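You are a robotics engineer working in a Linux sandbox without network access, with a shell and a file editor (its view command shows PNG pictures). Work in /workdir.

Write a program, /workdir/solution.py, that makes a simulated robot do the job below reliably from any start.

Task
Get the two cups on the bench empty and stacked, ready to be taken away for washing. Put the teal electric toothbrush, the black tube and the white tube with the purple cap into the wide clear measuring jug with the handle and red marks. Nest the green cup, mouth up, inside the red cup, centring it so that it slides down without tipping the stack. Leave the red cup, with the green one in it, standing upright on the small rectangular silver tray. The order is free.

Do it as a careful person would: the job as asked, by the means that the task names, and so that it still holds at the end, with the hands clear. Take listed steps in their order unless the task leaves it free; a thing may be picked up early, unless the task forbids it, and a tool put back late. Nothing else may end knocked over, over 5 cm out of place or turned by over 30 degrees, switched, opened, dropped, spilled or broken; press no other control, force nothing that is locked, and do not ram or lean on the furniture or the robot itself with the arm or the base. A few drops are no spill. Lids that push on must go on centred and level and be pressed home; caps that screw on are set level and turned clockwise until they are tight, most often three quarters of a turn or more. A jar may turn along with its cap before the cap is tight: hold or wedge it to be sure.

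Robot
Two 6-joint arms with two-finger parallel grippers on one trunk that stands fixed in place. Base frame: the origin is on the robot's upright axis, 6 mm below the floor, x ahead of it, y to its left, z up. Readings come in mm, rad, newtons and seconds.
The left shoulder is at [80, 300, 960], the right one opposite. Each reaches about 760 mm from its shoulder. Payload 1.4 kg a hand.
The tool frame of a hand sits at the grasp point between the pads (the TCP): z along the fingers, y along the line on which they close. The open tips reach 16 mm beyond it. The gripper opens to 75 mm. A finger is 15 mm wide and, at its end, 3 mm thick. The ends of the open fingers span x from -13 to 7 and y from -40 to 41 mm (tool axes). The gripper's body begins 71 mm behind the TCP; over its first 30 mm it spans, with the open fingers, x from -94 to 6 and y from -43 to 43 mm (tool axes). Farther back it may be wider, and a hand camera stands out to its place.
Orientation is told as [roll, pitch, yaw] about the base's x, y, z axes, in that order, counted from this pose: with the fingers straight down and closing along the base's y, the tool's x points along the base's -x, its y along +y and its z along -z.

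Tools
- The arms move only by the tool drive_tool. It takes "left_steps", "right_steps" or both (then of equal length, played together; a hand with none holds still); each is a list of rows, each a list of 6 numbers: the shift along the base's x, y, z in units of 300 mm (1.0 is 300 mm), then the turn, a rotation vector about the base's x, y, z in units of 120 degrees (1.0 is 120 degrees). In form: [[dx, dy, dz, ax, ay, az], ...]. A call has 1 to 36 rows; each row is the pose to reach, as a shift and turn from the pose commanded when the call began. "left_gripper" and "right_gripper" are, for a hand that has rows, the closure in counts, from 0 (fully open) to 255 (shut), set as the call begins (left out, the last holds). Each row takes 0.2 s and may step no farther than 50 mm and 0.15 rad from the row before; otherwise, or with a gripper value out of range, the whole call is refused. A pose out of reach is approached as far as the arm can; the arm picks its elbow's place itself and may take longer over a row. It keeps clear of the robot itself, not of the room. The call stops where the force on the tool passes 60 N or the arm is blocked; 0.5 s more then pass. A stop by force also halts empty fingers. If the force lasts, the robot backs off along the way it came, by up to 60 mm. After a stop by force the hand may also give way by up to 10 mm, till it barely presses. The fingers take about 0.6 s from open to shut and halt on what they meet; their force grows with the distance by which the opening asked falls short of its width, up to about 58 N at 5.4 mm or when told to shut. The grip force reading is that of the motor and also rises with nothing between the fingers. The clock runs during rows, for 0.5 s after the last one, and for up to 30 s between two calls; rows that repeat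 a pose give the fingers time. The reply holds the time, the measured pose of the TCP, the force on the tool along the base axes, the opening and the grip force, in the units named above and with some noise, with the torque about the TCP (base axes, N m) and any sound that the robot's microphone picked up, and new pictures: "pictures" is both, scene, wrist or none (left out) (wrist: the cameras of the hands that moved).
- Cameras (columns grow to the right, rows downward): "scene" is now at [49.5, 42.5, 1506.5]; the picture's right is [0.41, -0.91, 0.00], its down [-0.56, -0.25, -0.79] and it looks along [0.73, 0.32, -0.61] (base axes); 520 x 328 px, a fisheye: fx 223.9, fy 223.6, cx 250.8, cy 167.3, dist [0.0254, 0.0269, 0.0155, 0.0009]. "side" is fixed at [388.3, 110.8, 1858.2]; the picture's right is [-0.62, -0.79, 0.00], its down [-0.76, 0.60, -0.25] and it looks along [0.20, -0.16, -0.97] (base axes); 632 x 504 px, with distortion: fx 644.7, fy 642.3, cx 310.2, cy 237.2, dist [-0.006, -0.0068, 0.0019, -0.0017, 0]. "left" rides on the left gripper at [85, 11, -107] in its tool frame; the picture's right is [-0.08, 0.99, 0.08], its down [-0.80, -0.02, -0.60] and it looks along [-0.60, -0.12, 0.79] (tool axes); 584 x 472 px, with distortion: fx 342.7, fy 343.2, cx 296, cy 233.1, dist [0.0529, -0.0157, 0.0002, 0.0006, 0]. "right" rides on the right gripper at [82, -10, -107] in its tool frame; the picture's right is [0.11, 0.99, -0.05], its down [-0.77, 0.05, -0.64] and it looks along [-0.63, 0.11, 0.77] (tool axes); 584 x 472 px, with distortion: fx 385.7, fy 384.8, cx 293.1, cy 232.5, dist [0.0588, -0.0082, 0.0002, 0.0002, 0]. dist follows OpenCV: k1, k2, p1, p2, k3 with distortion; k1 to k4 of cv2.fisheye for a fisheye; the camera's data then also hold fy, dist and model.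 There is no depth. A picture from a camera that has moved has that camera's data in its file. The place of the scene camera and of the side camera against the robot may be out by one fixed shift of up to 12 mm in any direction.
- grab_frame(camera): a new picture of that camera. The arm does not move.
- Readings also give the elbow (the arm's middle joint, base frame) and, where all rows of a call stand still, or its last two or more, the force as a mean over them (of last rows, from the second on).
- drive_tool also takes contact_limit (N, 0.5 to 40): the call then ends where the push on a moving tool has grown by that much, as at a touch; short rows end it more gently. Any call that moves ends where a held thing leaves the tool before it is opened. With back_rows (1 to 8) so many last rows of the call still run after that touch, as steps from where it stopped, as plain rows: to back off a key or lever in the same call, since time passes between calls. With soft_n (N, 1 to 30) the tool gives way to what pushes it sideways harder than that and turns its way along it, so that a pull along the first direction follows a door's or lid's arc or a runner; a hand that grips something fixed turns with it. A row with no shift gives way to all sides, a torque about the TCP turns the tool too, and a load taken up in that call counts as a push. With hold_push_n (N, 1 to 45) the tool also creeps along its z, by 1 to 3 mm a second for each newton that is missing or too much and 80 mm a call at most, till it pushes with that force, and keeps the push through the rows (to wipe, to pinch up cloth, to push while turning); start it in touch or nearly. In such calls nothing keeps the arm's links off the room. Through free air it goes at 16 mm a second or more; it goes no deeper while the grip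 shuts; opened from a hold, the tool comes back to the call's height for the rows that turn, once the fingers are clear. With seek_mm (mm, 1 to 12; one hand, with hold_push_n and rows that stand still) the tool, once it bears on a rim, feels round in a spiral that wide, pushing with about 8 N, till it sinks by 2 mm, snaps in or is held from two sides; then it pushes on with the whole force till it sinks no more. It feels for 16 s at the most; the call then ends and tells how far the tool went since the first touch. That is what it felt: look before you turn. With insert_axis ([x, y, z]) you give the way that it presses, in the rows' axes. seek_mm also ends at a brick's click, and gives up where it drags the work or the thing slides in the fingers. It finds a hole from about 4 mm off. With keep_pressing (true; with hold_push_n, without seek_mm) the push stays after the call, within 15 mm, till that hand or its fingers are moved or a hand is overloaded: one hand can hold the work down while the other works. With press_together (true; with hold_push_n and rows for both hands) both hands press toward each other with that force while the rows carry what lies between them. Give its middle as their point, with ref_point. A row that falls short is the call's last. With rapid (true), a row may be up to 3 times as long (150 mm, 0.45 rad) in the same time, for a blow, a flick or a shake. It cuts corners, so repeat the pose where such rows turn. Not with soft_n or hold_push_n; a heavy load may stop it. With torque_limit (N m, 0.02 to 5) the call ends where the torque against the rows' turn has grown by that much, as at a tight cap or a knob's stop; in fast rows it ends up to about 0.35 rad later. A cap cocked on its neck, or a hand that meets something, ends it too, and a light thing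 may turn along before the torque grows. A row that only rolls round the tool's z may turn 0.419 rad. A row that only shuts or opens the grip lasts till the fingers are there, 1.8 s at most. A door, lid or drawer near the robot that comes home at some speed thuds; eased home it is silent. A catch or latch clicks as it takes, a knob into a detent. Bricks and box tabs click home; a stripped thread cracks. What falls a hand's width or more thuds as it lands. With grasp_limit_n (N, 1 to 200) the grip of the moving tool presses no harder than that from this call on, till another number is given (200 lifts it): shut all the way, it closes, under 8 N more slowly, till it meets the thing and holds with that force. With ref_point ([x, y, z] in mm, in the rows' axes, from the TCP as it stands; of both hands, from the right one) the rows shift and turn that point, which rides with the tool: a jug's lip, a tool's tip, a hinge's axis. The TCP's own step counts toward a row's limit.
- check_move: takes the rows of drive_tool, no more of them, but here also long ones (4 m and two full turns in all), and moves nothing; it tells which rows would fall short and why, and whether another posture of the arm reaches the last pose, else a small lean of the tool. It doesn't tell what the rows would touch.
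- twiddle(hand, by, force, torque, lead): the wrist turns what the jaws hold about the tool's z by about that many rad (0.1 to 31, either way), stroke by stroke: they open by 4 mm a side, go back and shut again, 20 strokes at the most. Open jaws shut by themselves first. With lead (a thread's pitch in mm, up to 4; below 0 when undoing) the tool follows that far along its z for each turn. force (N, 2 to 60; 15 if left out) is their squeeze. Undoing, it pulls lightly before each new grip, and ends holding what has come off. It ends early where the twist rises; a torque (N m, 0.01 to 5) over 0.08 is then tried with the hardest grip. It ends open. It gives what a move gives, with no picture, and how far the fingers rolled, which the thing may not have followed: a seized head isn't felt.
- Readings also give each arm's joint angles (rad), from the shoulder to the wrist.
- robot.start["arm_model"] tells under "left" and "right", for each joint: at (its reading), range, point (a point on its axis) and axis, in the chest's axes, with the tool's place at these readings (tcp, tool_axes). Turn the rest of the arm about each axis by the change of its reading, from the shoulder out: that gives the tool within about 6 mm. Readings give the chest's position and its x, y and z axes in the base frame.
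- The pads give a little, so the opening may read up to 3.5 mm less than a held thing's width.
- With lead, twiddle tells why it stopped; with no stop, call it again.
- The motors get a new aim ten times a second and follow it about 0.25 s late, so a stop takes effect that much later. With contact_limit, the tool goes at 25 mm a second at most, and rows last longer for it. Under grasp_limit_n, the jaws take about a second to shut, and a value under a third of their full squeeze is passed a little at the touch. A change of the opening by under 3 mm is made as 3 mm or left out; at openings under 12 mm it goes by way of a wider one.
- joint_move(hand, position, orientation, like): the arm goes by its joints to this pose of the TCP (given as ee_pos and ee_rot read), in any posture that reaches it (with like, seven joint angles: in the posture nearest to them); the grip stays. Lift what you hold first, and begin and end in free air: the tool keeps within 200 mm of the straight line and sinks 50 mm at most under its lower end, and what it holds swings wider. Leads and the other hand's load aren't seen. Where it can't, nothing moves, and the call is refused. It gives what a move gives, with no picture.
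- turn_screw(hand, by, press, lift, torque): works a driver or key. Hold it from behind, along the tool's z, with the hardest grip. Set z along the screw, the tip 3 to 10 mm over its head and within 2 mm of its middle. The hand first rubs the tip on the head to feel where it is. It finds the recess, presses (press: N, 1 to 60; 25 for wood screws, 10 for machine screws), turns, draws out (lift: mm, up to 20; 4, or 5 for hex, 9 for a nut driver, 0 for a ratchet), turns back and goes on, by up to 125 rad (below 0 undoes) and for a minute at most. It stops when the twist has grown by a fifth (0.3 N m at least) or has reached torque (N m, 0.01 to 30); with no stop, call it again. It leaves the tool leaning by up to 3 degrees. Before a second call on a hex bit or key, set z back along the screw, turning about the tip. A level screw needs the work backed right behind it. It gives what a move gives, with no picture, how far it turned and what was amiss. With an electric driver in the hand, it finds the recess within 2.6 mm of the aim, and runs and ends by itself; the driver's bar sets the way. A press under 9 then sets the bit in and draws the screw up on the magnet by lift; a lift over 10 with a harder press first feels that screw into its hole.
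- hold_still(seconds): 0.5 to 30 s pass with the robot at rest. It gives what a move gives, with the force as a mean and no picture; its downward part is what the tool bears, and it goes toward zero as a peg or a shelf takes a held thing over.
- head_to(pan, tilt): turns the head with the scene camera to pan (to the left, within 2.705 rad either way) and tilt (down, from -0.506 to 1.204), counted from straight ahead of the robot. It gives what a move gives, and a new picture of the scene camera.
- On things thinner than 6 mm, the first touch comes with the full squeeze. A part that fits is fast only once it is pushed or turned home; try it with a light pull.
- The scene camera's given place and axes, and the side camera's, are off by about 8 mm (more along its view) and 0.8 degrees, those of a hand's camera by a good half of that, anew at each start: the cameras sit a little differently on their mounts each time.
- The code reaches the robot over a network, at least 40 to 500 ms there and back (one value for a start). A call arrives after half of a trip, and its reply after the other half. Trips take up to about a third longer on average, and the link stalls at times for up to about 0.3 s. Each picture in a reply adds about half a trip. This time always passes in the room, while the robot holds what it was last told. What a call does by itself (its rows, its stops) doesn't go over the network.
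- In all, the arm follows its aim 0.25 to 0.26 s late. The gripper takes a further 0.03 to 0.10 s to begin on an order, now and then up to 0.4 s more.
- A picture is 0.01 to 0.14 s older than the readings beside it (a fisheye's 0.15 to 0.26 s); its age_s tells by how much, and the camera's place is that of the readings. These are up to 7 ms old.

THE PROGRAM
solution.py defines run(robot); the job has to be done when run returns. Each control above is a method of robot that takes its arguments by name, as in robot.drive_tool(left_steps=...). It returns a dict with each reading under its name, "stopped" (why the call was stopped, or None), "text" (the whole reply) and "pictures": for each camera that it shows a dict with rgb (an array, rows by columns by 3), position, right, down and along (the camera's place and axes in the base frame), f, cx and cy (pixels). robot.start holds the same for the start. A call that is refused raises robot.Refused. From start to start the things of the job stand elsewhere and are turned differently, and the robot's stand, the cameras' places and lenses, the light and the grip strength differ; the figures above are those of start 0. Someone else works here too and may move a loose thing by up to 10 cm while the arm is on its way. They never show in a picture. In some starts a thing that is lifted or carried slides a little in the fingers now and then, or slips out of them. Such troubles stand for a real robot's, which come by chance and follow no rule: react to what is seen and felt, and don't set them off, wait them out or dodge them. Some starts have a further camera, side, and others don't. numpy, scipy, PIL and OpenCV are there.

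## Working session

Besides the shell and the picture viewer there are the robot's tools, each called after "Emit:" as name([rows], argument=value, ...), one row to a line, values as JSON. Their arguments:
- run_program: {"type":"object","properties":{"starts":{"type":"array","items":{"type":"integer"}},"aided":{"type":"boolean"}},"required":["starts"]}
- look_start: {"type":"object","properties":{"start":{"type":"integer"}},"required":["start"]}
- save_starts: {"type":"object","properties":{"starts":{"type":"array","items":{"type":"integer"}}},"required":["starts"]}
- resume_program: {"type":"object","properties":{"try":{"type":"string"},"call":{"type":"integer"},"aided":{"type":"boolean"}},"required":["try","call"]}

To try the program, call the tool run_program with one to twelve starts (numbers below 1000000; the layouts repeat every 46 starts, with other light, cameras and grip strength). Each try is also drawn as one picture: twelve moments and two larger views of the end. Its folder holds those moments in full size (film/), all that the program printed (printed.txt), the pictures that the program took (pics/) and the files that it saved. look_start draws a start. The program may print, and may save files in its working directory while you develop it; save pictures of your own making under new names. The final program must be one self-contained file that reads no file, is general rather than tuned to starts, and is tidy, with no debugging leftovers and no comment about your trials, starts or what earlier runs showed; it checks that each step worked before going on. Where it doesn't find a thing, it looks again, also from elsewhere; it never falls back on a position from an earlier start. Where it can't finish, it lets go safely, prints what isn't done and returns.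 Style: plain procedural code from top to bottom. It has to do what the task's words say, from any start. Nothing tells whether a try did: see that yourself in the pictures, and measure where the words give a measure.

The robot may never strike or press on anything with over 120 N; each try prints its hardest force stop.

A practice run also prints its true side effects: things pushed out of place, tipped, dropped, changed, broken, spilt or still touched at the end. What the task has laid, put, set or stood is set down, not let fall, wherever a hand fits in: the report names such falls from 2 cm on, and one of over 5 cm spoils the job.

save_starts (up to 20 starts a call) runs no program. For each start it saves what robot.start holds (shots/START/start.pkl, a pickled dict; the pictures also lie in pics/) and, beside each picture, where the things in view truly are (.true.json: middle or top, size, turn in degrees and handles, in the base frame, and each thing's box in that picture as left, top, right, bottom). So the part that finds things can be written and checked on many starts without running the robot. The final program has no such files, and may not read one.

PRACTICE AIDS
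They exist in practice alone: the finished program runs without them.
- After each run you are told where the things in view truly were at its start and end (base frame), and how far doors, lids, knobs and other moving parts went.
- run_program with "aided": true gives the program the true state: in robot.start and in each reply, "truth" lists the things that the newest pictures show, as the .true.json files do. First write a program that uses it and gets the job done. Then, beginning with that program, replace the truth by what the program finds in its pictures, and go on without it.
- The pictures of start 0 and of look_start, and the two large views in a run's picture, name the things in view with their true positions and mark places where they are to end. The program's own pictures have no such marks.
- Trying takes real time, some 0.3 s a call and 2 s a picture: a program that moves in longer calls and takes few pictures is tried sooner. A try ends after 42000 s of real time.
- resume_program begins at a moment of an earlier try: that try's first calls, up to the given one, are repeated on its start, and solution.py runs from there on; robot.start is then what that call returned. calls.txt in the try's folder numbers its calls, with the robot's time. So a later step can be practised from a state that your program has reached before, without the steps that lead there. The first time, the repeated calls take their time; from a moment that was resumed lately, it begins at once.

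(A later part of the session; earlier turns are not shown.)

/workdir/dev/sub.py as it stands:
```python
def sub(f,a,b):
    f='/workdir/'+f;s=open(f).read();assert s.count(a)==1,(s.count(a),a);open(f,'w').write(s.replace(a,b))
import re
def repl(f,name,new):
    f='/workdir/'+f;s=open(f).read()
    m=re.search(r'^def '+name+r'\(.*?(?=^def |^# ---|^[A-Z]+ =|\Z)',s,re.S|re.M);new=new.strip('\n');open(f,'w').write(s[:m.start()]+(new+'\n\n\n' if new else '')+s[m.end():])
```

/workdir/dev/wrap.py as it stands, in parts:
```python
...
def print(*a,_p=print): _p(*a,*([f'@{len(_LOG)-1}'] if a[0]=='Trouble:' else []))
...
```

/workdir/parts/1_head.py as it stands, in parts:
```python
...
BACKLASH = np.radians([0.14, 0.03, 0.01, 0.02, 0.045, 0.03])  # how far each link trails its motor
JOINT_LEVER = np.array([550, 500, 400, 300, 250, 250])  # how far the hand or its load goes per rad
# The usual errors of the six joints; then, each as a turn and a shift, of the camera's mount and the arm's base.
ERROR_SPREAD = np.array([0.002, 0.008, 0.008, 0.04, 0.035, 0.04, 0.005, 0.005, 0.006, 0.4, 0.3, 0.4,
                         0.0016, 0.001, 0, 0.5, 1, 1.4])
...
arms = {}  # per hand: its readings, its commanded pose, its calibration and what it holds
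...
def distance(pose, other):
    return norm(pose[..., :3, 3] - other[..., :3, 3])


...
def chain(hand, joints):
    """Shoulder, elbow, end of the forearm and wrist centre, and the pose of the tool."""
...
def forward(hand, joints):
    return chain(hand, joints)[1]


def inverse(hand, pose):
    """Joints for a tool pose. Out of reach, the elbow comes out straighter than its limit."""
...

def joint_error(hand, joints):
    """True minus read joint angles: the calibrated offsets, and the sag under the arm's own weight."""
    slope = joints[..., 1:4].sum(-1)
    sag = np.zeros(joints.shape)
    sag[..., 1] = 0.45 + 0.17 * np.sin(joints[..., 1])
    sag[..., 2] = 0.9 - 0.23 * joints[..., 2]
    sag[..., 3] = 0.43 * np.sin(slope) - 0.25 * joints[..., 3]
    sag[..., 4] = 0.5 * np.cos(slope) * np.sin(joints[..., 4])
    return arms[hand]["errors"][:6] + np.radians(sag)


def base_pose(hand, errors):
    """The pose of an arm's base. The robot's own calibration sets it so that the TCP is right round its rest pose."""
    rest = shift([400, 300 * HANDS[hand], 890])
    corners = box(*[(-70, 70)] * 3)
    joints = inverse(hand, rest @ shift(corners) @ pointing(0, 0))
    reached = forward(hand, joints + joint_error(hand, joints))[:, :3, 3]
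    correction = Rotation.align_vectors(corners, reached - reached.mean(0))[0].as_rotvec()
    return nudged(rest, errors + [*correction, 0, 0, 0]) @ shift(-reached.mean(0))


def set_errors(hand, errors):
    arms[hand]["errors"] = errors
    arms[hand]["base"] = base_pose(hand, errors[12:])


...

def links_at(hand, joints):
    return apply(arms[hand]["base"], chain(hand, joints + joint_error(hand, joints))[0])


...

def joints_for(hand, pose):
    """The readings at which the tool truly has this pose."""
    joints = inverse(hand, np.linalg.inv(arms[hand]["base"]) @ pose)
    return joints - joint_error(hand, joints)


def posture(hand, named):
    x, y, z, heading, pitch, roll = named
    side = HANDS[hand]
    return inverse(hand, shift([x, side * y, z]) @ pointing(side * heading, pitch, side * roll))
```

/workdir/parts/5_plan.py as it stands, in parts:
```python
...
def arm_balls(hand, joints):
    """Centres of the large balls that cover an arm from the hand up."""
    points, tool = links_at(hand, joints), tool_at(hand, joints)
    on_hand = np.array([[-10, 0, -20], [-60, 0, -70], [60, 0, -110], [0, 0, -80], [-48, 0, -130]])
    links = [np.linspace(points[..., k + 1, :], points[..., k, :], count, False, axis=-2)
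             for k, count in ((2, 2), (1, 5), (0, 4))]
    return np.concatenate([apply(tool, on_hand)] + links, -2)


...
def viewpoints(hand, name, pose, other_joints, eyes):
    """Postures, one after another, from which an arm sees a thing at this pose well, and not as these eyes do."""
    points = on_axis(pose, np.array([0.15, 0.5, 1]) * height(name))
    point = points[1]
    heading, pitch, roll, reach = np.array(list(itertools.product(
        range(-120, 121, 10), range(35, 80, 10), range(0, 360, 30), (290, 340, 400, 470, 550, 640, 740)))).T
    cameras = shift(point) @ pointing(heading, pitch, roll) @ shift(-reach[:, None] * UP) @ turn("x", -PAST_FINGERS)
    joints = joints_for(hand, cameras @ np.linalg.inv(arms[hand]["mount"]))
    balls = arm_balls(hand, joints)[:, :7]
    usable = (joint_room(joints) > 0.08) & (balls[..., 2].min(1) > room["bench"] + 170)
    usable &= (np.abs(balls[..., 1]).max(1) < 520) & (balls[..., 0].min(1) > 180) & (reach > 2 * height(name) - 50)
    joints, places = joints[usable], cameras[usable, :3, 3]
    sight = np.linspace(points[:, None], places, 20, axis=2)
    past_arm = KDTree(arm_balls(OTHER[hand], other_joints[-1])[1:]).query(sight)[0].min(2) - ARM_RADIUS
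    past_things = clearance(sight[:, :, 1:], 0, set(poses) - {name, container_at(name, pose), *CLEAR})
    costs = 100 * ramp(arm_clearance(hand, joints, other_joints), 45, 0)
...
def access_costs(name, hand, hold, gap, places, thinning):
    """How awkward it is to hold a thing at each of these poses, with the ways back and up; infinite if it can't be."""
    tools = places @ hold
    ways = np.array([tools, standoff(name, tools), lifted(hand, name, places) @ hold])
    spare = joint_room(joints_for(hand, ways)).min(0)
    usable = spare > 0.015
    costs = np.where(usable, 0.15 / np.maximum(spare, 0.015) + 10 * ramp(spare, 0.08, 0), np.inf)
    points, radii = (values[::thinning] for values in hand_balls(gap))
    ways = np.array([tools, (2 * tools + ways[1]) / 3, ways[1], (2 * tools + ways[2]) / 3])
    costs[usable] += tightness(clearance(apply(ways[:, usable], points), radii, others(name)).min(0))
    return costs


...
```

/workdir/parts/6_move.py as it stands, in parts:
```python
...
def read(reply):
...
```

```bash
cd /workdir && (time python3 dev/plan_test.py [35]) 2>&1 | head -3; cat > /tmp/e.py <<'E'
exec(open('/workdir/dev/sub.py').read())
f='parts/1_head.py'
sub(f,'''# The usual errors of the six joints; then, each as a turn and a shift, of the camera's mount and the arm's base.
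ERROR_SPREAD = np.array([0.002,''','''MOST_CORRECTION = 0.15  # by which the robot's own calibration corrects any joint
# The usual errors of the six joints; then, each as a turn and a shift, of the camera's mount and the arm's base.
ERROR_SPREAD = np.array([0.015,''')
repl(f,'joint_error','''
def joint_error(hand, joints):
    """The calibrated offsets of the joints, and their sag under the arm's own weight."""
    slope = joints[..., 1:4].sum(-1)
    sag = np.zeros(joints.shape)
    sag[..., 1] = 0.45 + 0.17 * np.sin(joints[..., 1])
    sag[..., 2] = 0.9 - 0.23 * joints[..., 2]
    sag[..., 3] = 0.43 * np.sin(slope) - 0.25 * joints[..., 3]
    sag[..., 4] = 0.5 * np.cos(slope) * np.sin(joints[..., 4])
    return arms[hand]["errors"][:6] + np.radians(sag)
''')
sub(f,'''    """The pose of an arm's base. The robot's own calibration sets it so that the TCP is right round its rest pose."""''','''    """The robot's own calibration acts like a move of the arm's base that puts the TCP right round its rest pose."""''')
repl(f,'tool_at','''
def true_joints(hand, joints, way=0):
    """The true joint angles at these readings; way is the direction in which each joint moved last.

    The move of the base is made by the joints, in proportion to a small one, and falls short when the arm is stretched.
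    """
    joints = joints + joint_error(hand, joints) - BACKLASH * way
    small_move = np.eye(4) + (arms[hand]["base"] - np.eye(4)) / 1000
    correction = 1000 * (inverse(hand, small_move @ forward(hand, joints)) - joints)
    return joints + correction / np.maximum(np.abs(correction).max(-1, keepdims=True) / MOST_CORRECTION, 1)


def tool_at(hand, joints, way=0):
    return forward(hand, true_joints(hand, joints, way))
''')
repl(f,'links_at','')
repl(f,'joints_for','''
def joints_for(hand, pose, rounds=4):
    """The readings at which the tool truly has this pose."""
    joints = wanted = inverse(hand, pose)
    for _ in range(rounds):
        joints = joints + wanted - true_joints(hand, joints)
    return joints
''')
sub('parts/2_shapes.py','points, tool = links_at(hand, joints), tool_at(hand, joints)','points, tool = chain(hand, true_joints(hand, joints))')
sub('parts/5_plan.py','points, tool = links_at(hand, joints), tool_at(hand, joints)','points, tool = chain(hand, true_joints(hand, joints))')
sub('parts/5_plan.py','joints_for(hand, ways))','joints_for(hand, ways, 1))')
sub('parts/5_plan.py','np.linalg.inv(arms[hand]["mount"]))','np.linalg.inv(arms[hand]["mount"]), 1)')
E
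python3 /tmp/e.py; (time python3 dev/plan_test.py [35]) 2>&1 | head -3; cat > /tmp/t.py <<'E'
exec(open('/workdir/dev/off.py').read())
T=forward('left',np.radians([10,33.9,34,72,22,85]));print(T[:3,3],Rotation.from_matrix(T[:3,:3]).as_euler('ZYZ',degrees=True))
for n in[(570,370,1135,-20,45,60),(570,370,1130,-20,45,60),(575,370,1130,-20,45,60)]: print(np.degrees(posture('left',n)))
arms['left']={}
for d in(-.12,.1):
    e=np.zeros(18);e[3]=d;e[0]=.03;set_errors('left',e)
    q=np.radians([[10,50,el,20,10,20] for el in(26,30,34,40,46,52,60,80)]);T=tool_at('left',q)
    for r in(1,2,4): j=joints_for('left',T,r);print(d,r,np.degrees(j-q)[:,2],distance(tool_at('left',j),T))
E
python3 /tmp/t.py
```

```text
35 whi:R* 15 w27 h5p55 49/35 at [ 570. -220.] (129, 'lipstick cap') | whi:R 9 w47 h60p45 18/4 f5 | too:R 3 w8 h49p80 50/17 | bla:R 5 w55 h-5p80 14/12 | red:R 9 w7 h22p60 45/50 | gre:L 20 w5 h-53p55 50/3 f20 37s

real	0m37.337s
35 whi:R* 15 w27 h5p55 49/35 at [ 570. -220.] (129, 'lipstick cap') | whi:R 9 w47 h60p45 18/4 f5 | too:R 3 w8 h49p80 50/17 | bla:R 5 w55 h-5p80 14/12 | red:R 9 w7 h22p60 45/50 | gre:L 20 w5 h-53p55 50/3 f20 42s

real	0m42.590s
[ 582.2  370.  1137.2] [-22.1 135.2  61. ]
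[ 9.8 27.6 45.1 66.3 20.6 82. ]
[ 9.8 26.6 48.  64.5 20.6 82. ]
[ 9.7 28.3 45.4 65.4 20.5 81.9]
-0.12 1 [0. 0. 0. 0. 0. 0. 0. 0.] [4.9 4.7 4.5 4.2 3.9 3.6 3.3 2.3]
-0.12 2 [0. 0. 0. 0. 0. 0. 0. 0.] [0.1 0.1 0.1 0.1 0.1 0.1 0.1 0.1]
-0.12 4 [0. 0. 0. 0. 0. 0. 0. 0.] [0. 0. 0. 0. 0. 0. 0. 0.]
0.1 1 [-0. -0. -0. -0. -0. -0. -0. -0.] [4.  3.9 3.7 3.5 3.3 3.2 2.9 2.4]
0.1 2 [-0. -0. -0. -0. -0. -0. -0. -0.] [0.1 0.1 0.1 0.1 0.1 0.1 0.1 0.2]
0.1 4 [-0. -0. -0. -0. -0. -0. -0. -0.] [0. 0. 0. 0. 0. 0. 0. 0.]
```

```bash
cd /workdir && wc -l parts/* && cat parts/1_* && cat parts/2_*
```

```text
  266 parts/1_head.py
   99 parts/2_shapes.py
  182 parts/3_pictures.py
  209 parts/4_find.py
  346 parts/5_plan.py
  133 parts/6_move.py
  395 parts/7_act.py
 1630 total
"""Put the toothbrush and both tubes into the jug, then stack the two cups on the tray.

The hand cameras first survey the bench. That calibrates both arms and locates the things, by fitting
their outlines to the pictures. Then one arm moves a thing at a time while the other arm watches.

Lengths are in mm. A pose is a 4 x 4 matrix in the base frame; a thing's origin is the middle of its foot.
"""
import itertools
from collections import Counter

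import cv2
import numpy as np
from scipy.sparse.csgraph import dijkstra
from scipy.spatial import Delaunay, KDTree
from scipy.spatial.transform import Rotation

# ---------------------------------------------------------------- the robot

HANDS = {"left": 1, "right": -1}
OTHER = {"left": "right", "right": "left"}
UPPER_ARM, FOREARM, WRIST_LINK, ELBOW_ZERO = 264.0, 252.3, 74.0, 0.24
WRIST_TO_TCP = np.array([44.0, 0.0, 166.4])
JOINT_LOW = np.array([-2.0, -1.5, 0.45, -1.535, -1.535, -2.055])
JOINT_HIGH = np.array([2.0, 2.0, 2.9, 1.535, 1.535, 2.055])
# How far the command has to lead each joint against friction, going back and going forth; and against a load.
LEAD = np.radians([[-0.18, -0.8, -0.5, -0.3, -0.28, -0.28], [0.2, 0.5, 0.4, 0.38, 0.3, 0.3]])
LOAD_LEAD = np.radians([0, -0.45, -0.35, -1.1, 0, 0])
BACKLASH = np.radians([0.14, 0.03, 0.01, 0.02, 0.045, 0.03])  # how far each link trails its motor
JOINT_LEVER = np.array([550, 500, 400, 300, 250, 250])  # how far the hand or its load goes per rad
MOST_CORRECTION = 0.15  # by which the robot's own calibration corrects any joint
# The usual errors of the six joints; then, each as a turn and a shift, of the camera's mount and the arm's base.
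ERROR_SPREAD = np.array([0.015, 0.008, 0.008, 0.04, 0.035, 0.04, 0.005, 0.005, 0.006, 0.4, 0.3, 0.4,
                         0.0016, 0.001, 0, 0.5, 1, 1.4])
LEAST_MATCHES, LEAST_MEETING = 12, 400  # features in a pair of pictures, and in a good calibration
PAST_FINGERS = 0.22  # how far off a hand camera's axis its view is clear of the fingers
EMPTY_GAP, FULL_GAP, ARM_RADIUS, TRUNK_RADIUS = 1.0, 75.0, 52.0, 130.0

# Poses of the left hand (x, y, z, heading, pitch from straight down, roll); the right hand mirrors them.
RAISED = (310, 300, 990, 0, 0, 0)
HOME = (365, 290, 1085, -25, 25, 0)
SURVEY = [(320, 380, 1000, 10, 50, 50), (330, 450, 1040, -40, 55, -50), (490, 400, 1200, -35, 58, 68), HOME,
          (430, 100, 1160, -80, 57, -85), (330, 20, 1000, -30, 55, -85), (310, 60, 1010, 25, 52, 0),
          (350, 80, 1050, 5, 22, 10), (390, 70, 1110, -15, 37, 85)]

# Convex pieces of a finger, as corners (x, z, thickness) in the tool frame.
FINGER = [[(4, 16, 3), (-6, 16, 3), (5, -5, 5), (-23, -5, 5)],
          [(5, -5, 5), (-23, -5, 5), (5, -54, 22), (-70, -54, 22)],
          [(5, -53, 24), (-92, -53, 24), (5, -67, 24), (-92, -67, 24)]]
# The two straight edges of an open finger that the hand's own camera sees against the room.
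FINGER_EDGES = np.array([[(-9, 37.5, 12), (-34.2, 37.5, -25)], [(5, 46.7, -12), (5, 61.2, -48)]])

# ---------------------------------------------------------------- the things

BRUSH, BLACK, WHITE = "toothbrush", "black tube", "white tube"
RED, GREEN, JUG, HANDLE, TRAY = "red cup", "green cup", "jug", "jug handle", "tray"
CONTENTS, TUBES, CUPS, CLEAR = (WHITE, BRUSH, BLACK), (WHITE, BLACK), (RED, GREEN), (JUG, HANDLE, TRAY)
CONTAINERS = (GREEN, RED, JUG, TRAY)
THINGS = (RED, GREEN, BLACK, BRUSH, WHITE, JUG, TRAY)
SEATS = {WHITE: JUG, BRUSH: JUG, BLACK: JUG, RED: TRAY, GREEN: RED}  # what goes where, in the order of the work
SURE = {RED: 0.25, GREEN: 0.21, BLACK: 0.25, BRUSH: 0.25, WHITE: 0.25, JUG: 0.33, TRAY: 0.38}  # least score of a fit
COLOURS = ["red", "green", "teal", "black", "white", "purple"]

# Cross-sections from the foot up: height, half length, half width, colour above that height.
SECTIONS = {
    GREEN: [(0, 28, 28, "green"), (2, 29, 29, "green"), (85, 34.3, 34.3, None)],
    RED: [(0, 34.5, 34.5, "red"), (2, 35.6, 35.6, "red"), (95, 38.4, 38.4, None)],
    BRUSH: [(0, 14.5, 14.5, "teal"), (108, 14.2, 14.2, "teal"), (134, 8.7, 8.7, "teal"), (141, 4, 4, "teal"),
            (193, 3.3, 3.3, "white"), (198, 6, 6, "white"), (207, 5, 5, None)],
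    BLACK: [(0, 19, 19, "black"), (25, 20, 20, "black"), (80, 21.8, 16, "black"), (190, 28.6, 0.9, None)],
    WHITE: [(0, 16, 16, "purple"), (17, 17, 17, "white"), (40, 18, 16.8, "white"), (70, 20.2, 13.4, "white"),
            (100, 22.5, 7.8, "white"), (126, 24.3, 1.5, None)],
    JUG: [(0, 49.3, 49.3, None), (145, 57, 57, None)],
    HANDLE: [(30, 5, 9, None), (120, 5, 9, None)],
    TRAY: [(0, 75, 43.5, None), (12.5, 73, 44, None)],
}
HANDLE_REACH, BRUSH_HEAD = 94.5, 193.0
WALL = {GREEN: 3.0, RED: 3.0, JUG: 5.0, TRAY: 3.0}
FLOOR = {GREEN: 5.0, RED: 5.0, JUG: 5.0, TRAY: 3.0}
CLUTTER = 0.27  # how much of a jug's walls chance edges may seem to show
SEARCH_AREA, CELL = (420, 820, -520, 460), 2.5
BENCH_HEIGHTS = range(780, 870, 10)

# Height, heading and cost of each grip. A tube's thin end would be crushed by its faces, so it is taken by its edges.
GRIPS = {WHITE: [(110, 90, 0), (117, 90, 1), (80, 0, 0), (100, 0, 1)],
         BLACK: [(155, 90, 0), (175, 90, 0.5), (135, 0, 0), (158, 0, 0.5)],
         BRUSH: [(153, 0, 0), (163, 0, 0), (178, 0, 0)]}
BITE = {WHITE: 0.0, BLACK: 4.0, BRUSH: 0.0}  # how far the TCP goes past the thing's axis
PINCH_DEPTH = {RED: 18.0, GREEN: 12.0}  # how far the fingers reach below a cup's rim
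GRIP_FORCE = {WHITE: 15, BLACK: 20, BRUSH: 25, RED: 35, GREEN: 35}
GRASP_SPARE, RELEASE_SPARE = 22.0, 9.0  # how much wider than the thing the fingers open
FALLS = {WHITE: range(0, 31, 5), GREEN: range(12, 36, 2)}  # what may be left to slide where the fingers don't fit in
SEATED = {RED: 20.0, GREEN: 8.0}  # how far above its seat a cup may seem to be
STOP_COST = 4.0  # of setting a thing down on its way, to take it anew
PATIENCE = 10  # failed steps after which a thing is given up
FAR = 50  # gaps beyond this all count alike

UP = np.array([0.0, 0.0, 1.0])

arms = {}  # per hand: its readings, its commanded pose, its calibration and what it holds
poses = {}  # per thing: where it was last seen
unsure = set()  # the things that have to be sought anew
troubles = Counter()  # per thing: how often a step with it has failed
room = {}  # the height of the bench, and how far it is known to extend


class Trouble(Exception):
    """A step did not work."""


# ---------------------------------------------------------------- poses

def shift(offset):
    offset = np.asarray(offset, float)
    pose = np.tile(np.eye(4), offset.shape[:-1] + (1, 1))
    pose[..., :3, 3] = offset
    return pose


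def turn(axis, angle):
    i, j = {"x": (1, 2), "y": (2, 0), "z": (0, 1)}[axis]
    pose = np.tile(np.eye(4), np.shape(angle) + (1, 1))
    pose[..., i, i] = pose[..., j, j] = np.cos(angle)
    pose[..., j, i] = np.sin(angle)
    pose[..., i, j] = -np.sin(angle)
    return pose


def apply(pose, points):
    return points @ np.swapaxes(pose[..., :3, :3], -1, -2) + pose[..., None, :3, 3]


def nudged(pose, step):
    """The pose turned about its own origin by step[:3] and shifted by step[3:], in base axes."""
    moved = shift(pose[:3, 3] + step[3:6])
    moved[:3, :3] = Rotation.from_rotvec(step[:3]).as_matrix() @ pose[:3, :3]
    return moved


def step_between(start, end):
    return np.r_[Rotation.from_matrix(end[:3, :3] @ start[:3, :3].T).as_rotvec(), end[:3, 3] - start[:3, 3]]


def norm(vectors):
    return np.linalg.norm(vectors, axis=-1)


def unit(vectors):
    return vectors / (norm(vectors)[..., None] + 1e-9)


def distance(pose, other):
    return norm(pose[..., :3, 3] - other[..., :3, 3])


def on_axis(pose, z):
    """The point at this height on a thing's axis, or those at several."""
    return pose[:3, 3] + np.multiply.outer(z, pose[:3, 2])


def tilt(pose):
    return np.degrees(np.arccos(np.clip(pose[..., 2, 2], -1, 1)))


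def pointing(heading, pitch, roll=0.0):
    """A tool attitude, from angles in degrees."""
    return turn("z", np.radians(heading)) @ turn("y", np.pi - np.radians(pitch)) @ turn("z", np.radians(roll))


# ---------------------------------------------------------------- kinematics

def chain(hand, joints):
    """Shoulder, elbow, end of the forearm and wrist centre, and the pose of the tool."""
    q = np.moveaxis(joints, -1, 0)
    out = np.stack([np.cos(q[0]), np.sin(q[0]), 0 * q[0]], -1)
    points = [[60, 300 * HANDS[hand], 960] + 20 * out]
    slopes = [q[1], q[1] + q[2] - ELBOW_ZERO, q[1] + q[2] + q[3]]
    for length, slope in zip((UPPER_ARM, FOREARM, WRIST_LINK), slopes):
        slope = np.asarray(slope)[..., None]
        points.append(points[-1] + length * (np.sin(slope) * out + np.cos(slope) * [0, 0, 1]))
    attitude = turn("z", q[0]) @ turn("y", slopes[2]) @ turn("x", q[4]) @ turn("z", q[5])
    return np.stack(points, -2), shift(points[-1]) @ attitude @ shift(WRIST_TO_TCP)


def forward(hand, joints):
    return chain(hand, joints)[1]


def inverse(hand, pose):
    """Joints for a tool pose. Out of reach, the elbow comes out straighter than its limit."""
    wrist = (pose @ shift(-WRIST_TO_TCP))[..., :3, 3] - [60, 300 * HANDS[hand], 960]
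    heading = np.arctan2(wrist[..., 1], wrist[..., 0])
    local = turn("z", -heading) @ pose
    slope = np.arctan2(local[..., 0, 2], local[..., 2, 2]) % (2 * np.pi)
    out = np.hypot(wrist[..., 0], wrist[..., 1]) - 20 - WRIST_LINK * np.sin(slope)
    up = wrist[..., 2] - WRIST_LINK * np.cos(slope)
    bend = np.arccos(np.clip((out ** 2 + up ** 2 - UPPER_ARM ** 2 - FOREARM ** 2) / (2 * UPPER_ARM * FOREARM), -1, 1))
    shoulder = np.arctan2(out, up) - np.arctan2(FOREARM * np.sin(bend), UPPER_ARM + FOREARM * np.cos(bend))
    return np.stack([heading, shoulder, bend + ELBOW_ZERO, slope - shoulder - bend - ELBOW_ZERO,
                     -np.arcsin(np.clip(local[..., 1, 2], -1, 1)), np.arctan2(local[..., 1, 0], local[..., 1, 1])], -1)


def joint_room(joints):
    """The least angle to a joint's limit; 150 mm of spare reach count as one rad."""
    bends = np.cos((JOINT_LOW[2] - ELBOW_ZERO) / 2) - np.cos((joints[..., 2] - ELBOW_ZERO) / 2)
    return np.minimum(np.minimum(joints - JOINT_LOW, JOINT_HIGH - joints).min(-1), (UPPER_ARM + FOREARM) * bends / 150)


def joint_error(hand, joints):
    """The calibrated offsets of the joints, and their sag under the arm's own weight."""
    slope = joints[..., 1:4].sum(-1)
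    sag = np.zeros(joints.shape)
    sag[..., 1] = 0.45 + 0.17 * np.sin(joints[..., 1])
    sag[..., 2] = 0.9 - 0.23 * joints[..., 2]
    sag[..., 3] = 0.43 * np.sin(slope) - 0.25 * joints[..., 3]
    sag[..., 4] = 0.5 * np.cos(slope) * np.sin(joints[..., 4])
    return arms[hand]["errors"][:6] + np.radians(sag)


def base_pose(hand, errors):
    """The robot's own calibration acts like a move of the arm's base that puts the TCP right round its rest pose."""
    rest = shift([400, 300 * HANDS[hand], 890])
    corners = box(*[(-70, 70)] * 3)
    joints = inverse(hand, rest @ shift(corners) @ pointing(0, 0))
    reached = forward(hand, joints + joint_error(hand, joints))[:, :3, 3]
    correction = Rotation.align_vectors(corners, reached - reached.mean(0))[0].as_rotvec()
    return nudged(rest, errors + [*correction, 0, 0, 0]) @ shift(-reached.mean(0))


def set_errors(hand, errors):
    arms[hand]["errors"] = errors
    arms[hand]["base"] = base_pose(hand, errors[12:])


def true_joints(hand, joints, way=0):
    """The true joint angles at these readings; way is the direction in which each joint moved last.

    The move of the base is made by the joints, in proportion to a small one, and falls short when the arm is stretched.
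    """
    joints = joints + joint_error(hand, joints) - BACKLASH * way
    small_move = np.eye(4) + (arms[hand]["base"] - np.eye(4)) / 1000
    correction = 1000 * (inverse(hand, small_move @ forward(hand, joints)) - joints)
    return joints + correction / np.maximum(np.abs(correction).max(-1, keepdims=True) / MOST_CORRECTION, 1)


def tool_at(hand, joints, way=0):
    return forward(hand, true_joints(hand, joints, way))


def tool_now(hand):
    return tool_at(hand, arms[hand]["joints"], arms[hand]["way"])


def joints_for(hand, pose, rounds=4):
    """The readings at which the tool truly has this pose."""
    joints = wanted = inverse(hand, pose)
    for _ in range(rounds):
        joints = joints + wanted - true_joints(hand, joints)
    return joints


def posture(hand, named):
    x, y, z, heading, pitch, roll = named
    side = HANDS[hand]
    return inverse(hand, shift([x, side * y, z]) @ pointing(side * heading, pitch, side * roll))


# ---------------------------------------------------------------- shapes

def height(name):
    return SECTIONS[name][-1][0]


def half_axes(name, z):
    heights, lengths, widths, _ = zip(*SECTIONS[name])
    return np.interp(z, heights, lengths), np.interp(z, heights, widths)


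def colour_at(name, z):
    """Index into COLOURS, or -1 for clear and shiny things."""
    colour = [section[3] for section in SECTIONS[name][:-1] if section[0] <= max(z, SECTIONS[name][0][0])][-1]
    return COLOURS.index(colour) if colour else -1


def ring(name, z, count=48):
    """Points round a thing's cross-section."""
    length, width = half_axes(name, z)
    angle = np.arange(count) * 2 * np.pi / count
    x, y = np.cos(angle), np.sin(angle)
    squareness = (np.abs(x) ** 16 + np.abs(y) ** 16) ** (1 / 16) if name == TRAY else 1
    return np.c_[length * x / squareness, width * y / squareness, np.full(count, z)]


def lowest(name, pose):
    """The height of a thing's lowest point at this pose, or at each of several."""
    return apply(pose, np.concatenate([ring(name, section[0], 16) for section in SECTIONS[name]]))[..., 2].min(-1)


def build_edges(name):
    """The edges of a thing's mesh: middle, vector, normals of the two faces, colour, and whether it always shows."""
    heights = [section[0] for section in SECTIONS[name]]
    levels = np.unique(np.concatenate([np.linspace(a, b, 2 + int((b - a) / 6)) for a, b in zip(heights, heights[1:])]))
    rings = [ring(name, z) for z in levels]
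    grid = np.array([rings[0] * [0, 0, 1]] + rings + [rings[-1] * [0, 0, 1]])
    ahead = np.roll(grid, -1, 1)
    faces = unit(np.cross(ahead[1:] - grid[:-1], grid[1:] - ahead[:-1]))
    upright = (grid[1:-2], grid[2:-1], faces[1:-1], np.roll(faces, 1, 1)[1:-1])
    level = (grid[1:-1], ahead[1:-1], faces[:-1], faces[1:])
    start, end, face, other = (np.concatenate(pair).reshape(-1, 3) for pair in zip(upright, level))
    middle = (start + end) / 2
    return {"middle": middle, "vector": end - start, "face": face, "other": other,
            "colour": np.array([colour_at(name, z) for z in middle[:, 2]]),
            "always": middle[:, 2] == {JUG: heights[0], TRAY: heights[-1]}.get(name, -1)}


EDGES = {name: build_edges(name) for name in SECTIONS}


def outline(name, pose, eye):
    """A thing's outline as seen from the eye: points, outward normals, tangents and colours."""
    edges = EDGES[name]
    sight = edges["middle"] - (eye - pose[:3, 3]) @ pose[:3, :3]
    shown = edges["always"] | ((sight * edges["face"]).sum(1) * (sight * edges["other"]).sum(1) < 0)
    normals = unit(np.cross(sight[shown], edges["vector"][shown]))
    normals *= np.sign((normals * (edges["face"] + edges["other"])[shown]).sum(1))[:, None]
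    return (apply(pose, edges["middle"][shown]), normals @ pose[:3, :3].T,
            edges["vector"][shown] @ pose[:3, :3].T, edges["colour"][shown])


def box(xs, ys, zs):
    return np.array(list(itertools.product(xs, ys, zs)), float)


def hand_pieces(gap):
    """Convex pieces in the tool frame: the fingers, the plate, the motors, the camera's stalk and the camera."""
    fingers = [np.array([(x, side * (gap / 2 + y), z) for x, z, thick in piece for y in (0, thick)])
               for piece in FINGER for side in (1, -1)]
    return fingers + [box((-94, 6), (-44, 44), (-85, -66)), box((-85, -17), (-31, 31), (-195, -85)),
                      box((-17, 70), (-10, 10), (-124, -112)), box((60, 91), (-22, 22), (-131, -101))]


def arm_pieces(hand, joints, gap):
    """Convex pieces of the whole arm in the base frame."""
    points, tool = chain(hand, true_joints(hand, joints))
    ball = 45 * unit(box((-1, 0, 1), (-1, 0, 1), (-1, 0, 1)))
    return [apply(tool, piece) for piece in hand_pieces(gap)] + [np.r_[a + ball, b + ball]
                                                                 for a, b in zip(points, points[1:])]


def gap_to(name, pose, points):
    """Distance from points to a thing's material, below zero within it."""
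    x, y, z = np.moveaxis((points - pose[:3, 3]) @ pose[:3, :3], -1, 0)
    length, width = half_axes(name, z)
    if name == TRAY:
        side = np.maximum(np.abs(x) - length, np.abs(y) - width)
    elif name == HANDLE:
        side, z = np.maximum(np.abs(x + 18) - 24, np.abs(y) - 12), z - 15
    else:
        side = np.hypot(np.maximum(np.abs(x) - (length - width), 0), y) - width
    ends = np.maximum(z - height(name), -z)
    gap = np.where((side > 0) & (ends > 0), np.hypot(side, ends), np.maximum(side, ends))
    if name in FLOOR:
        gap = np.maximum(gap, np.minimum(-side - WALL[name], z - FLOOR[name]))
    return gap
```

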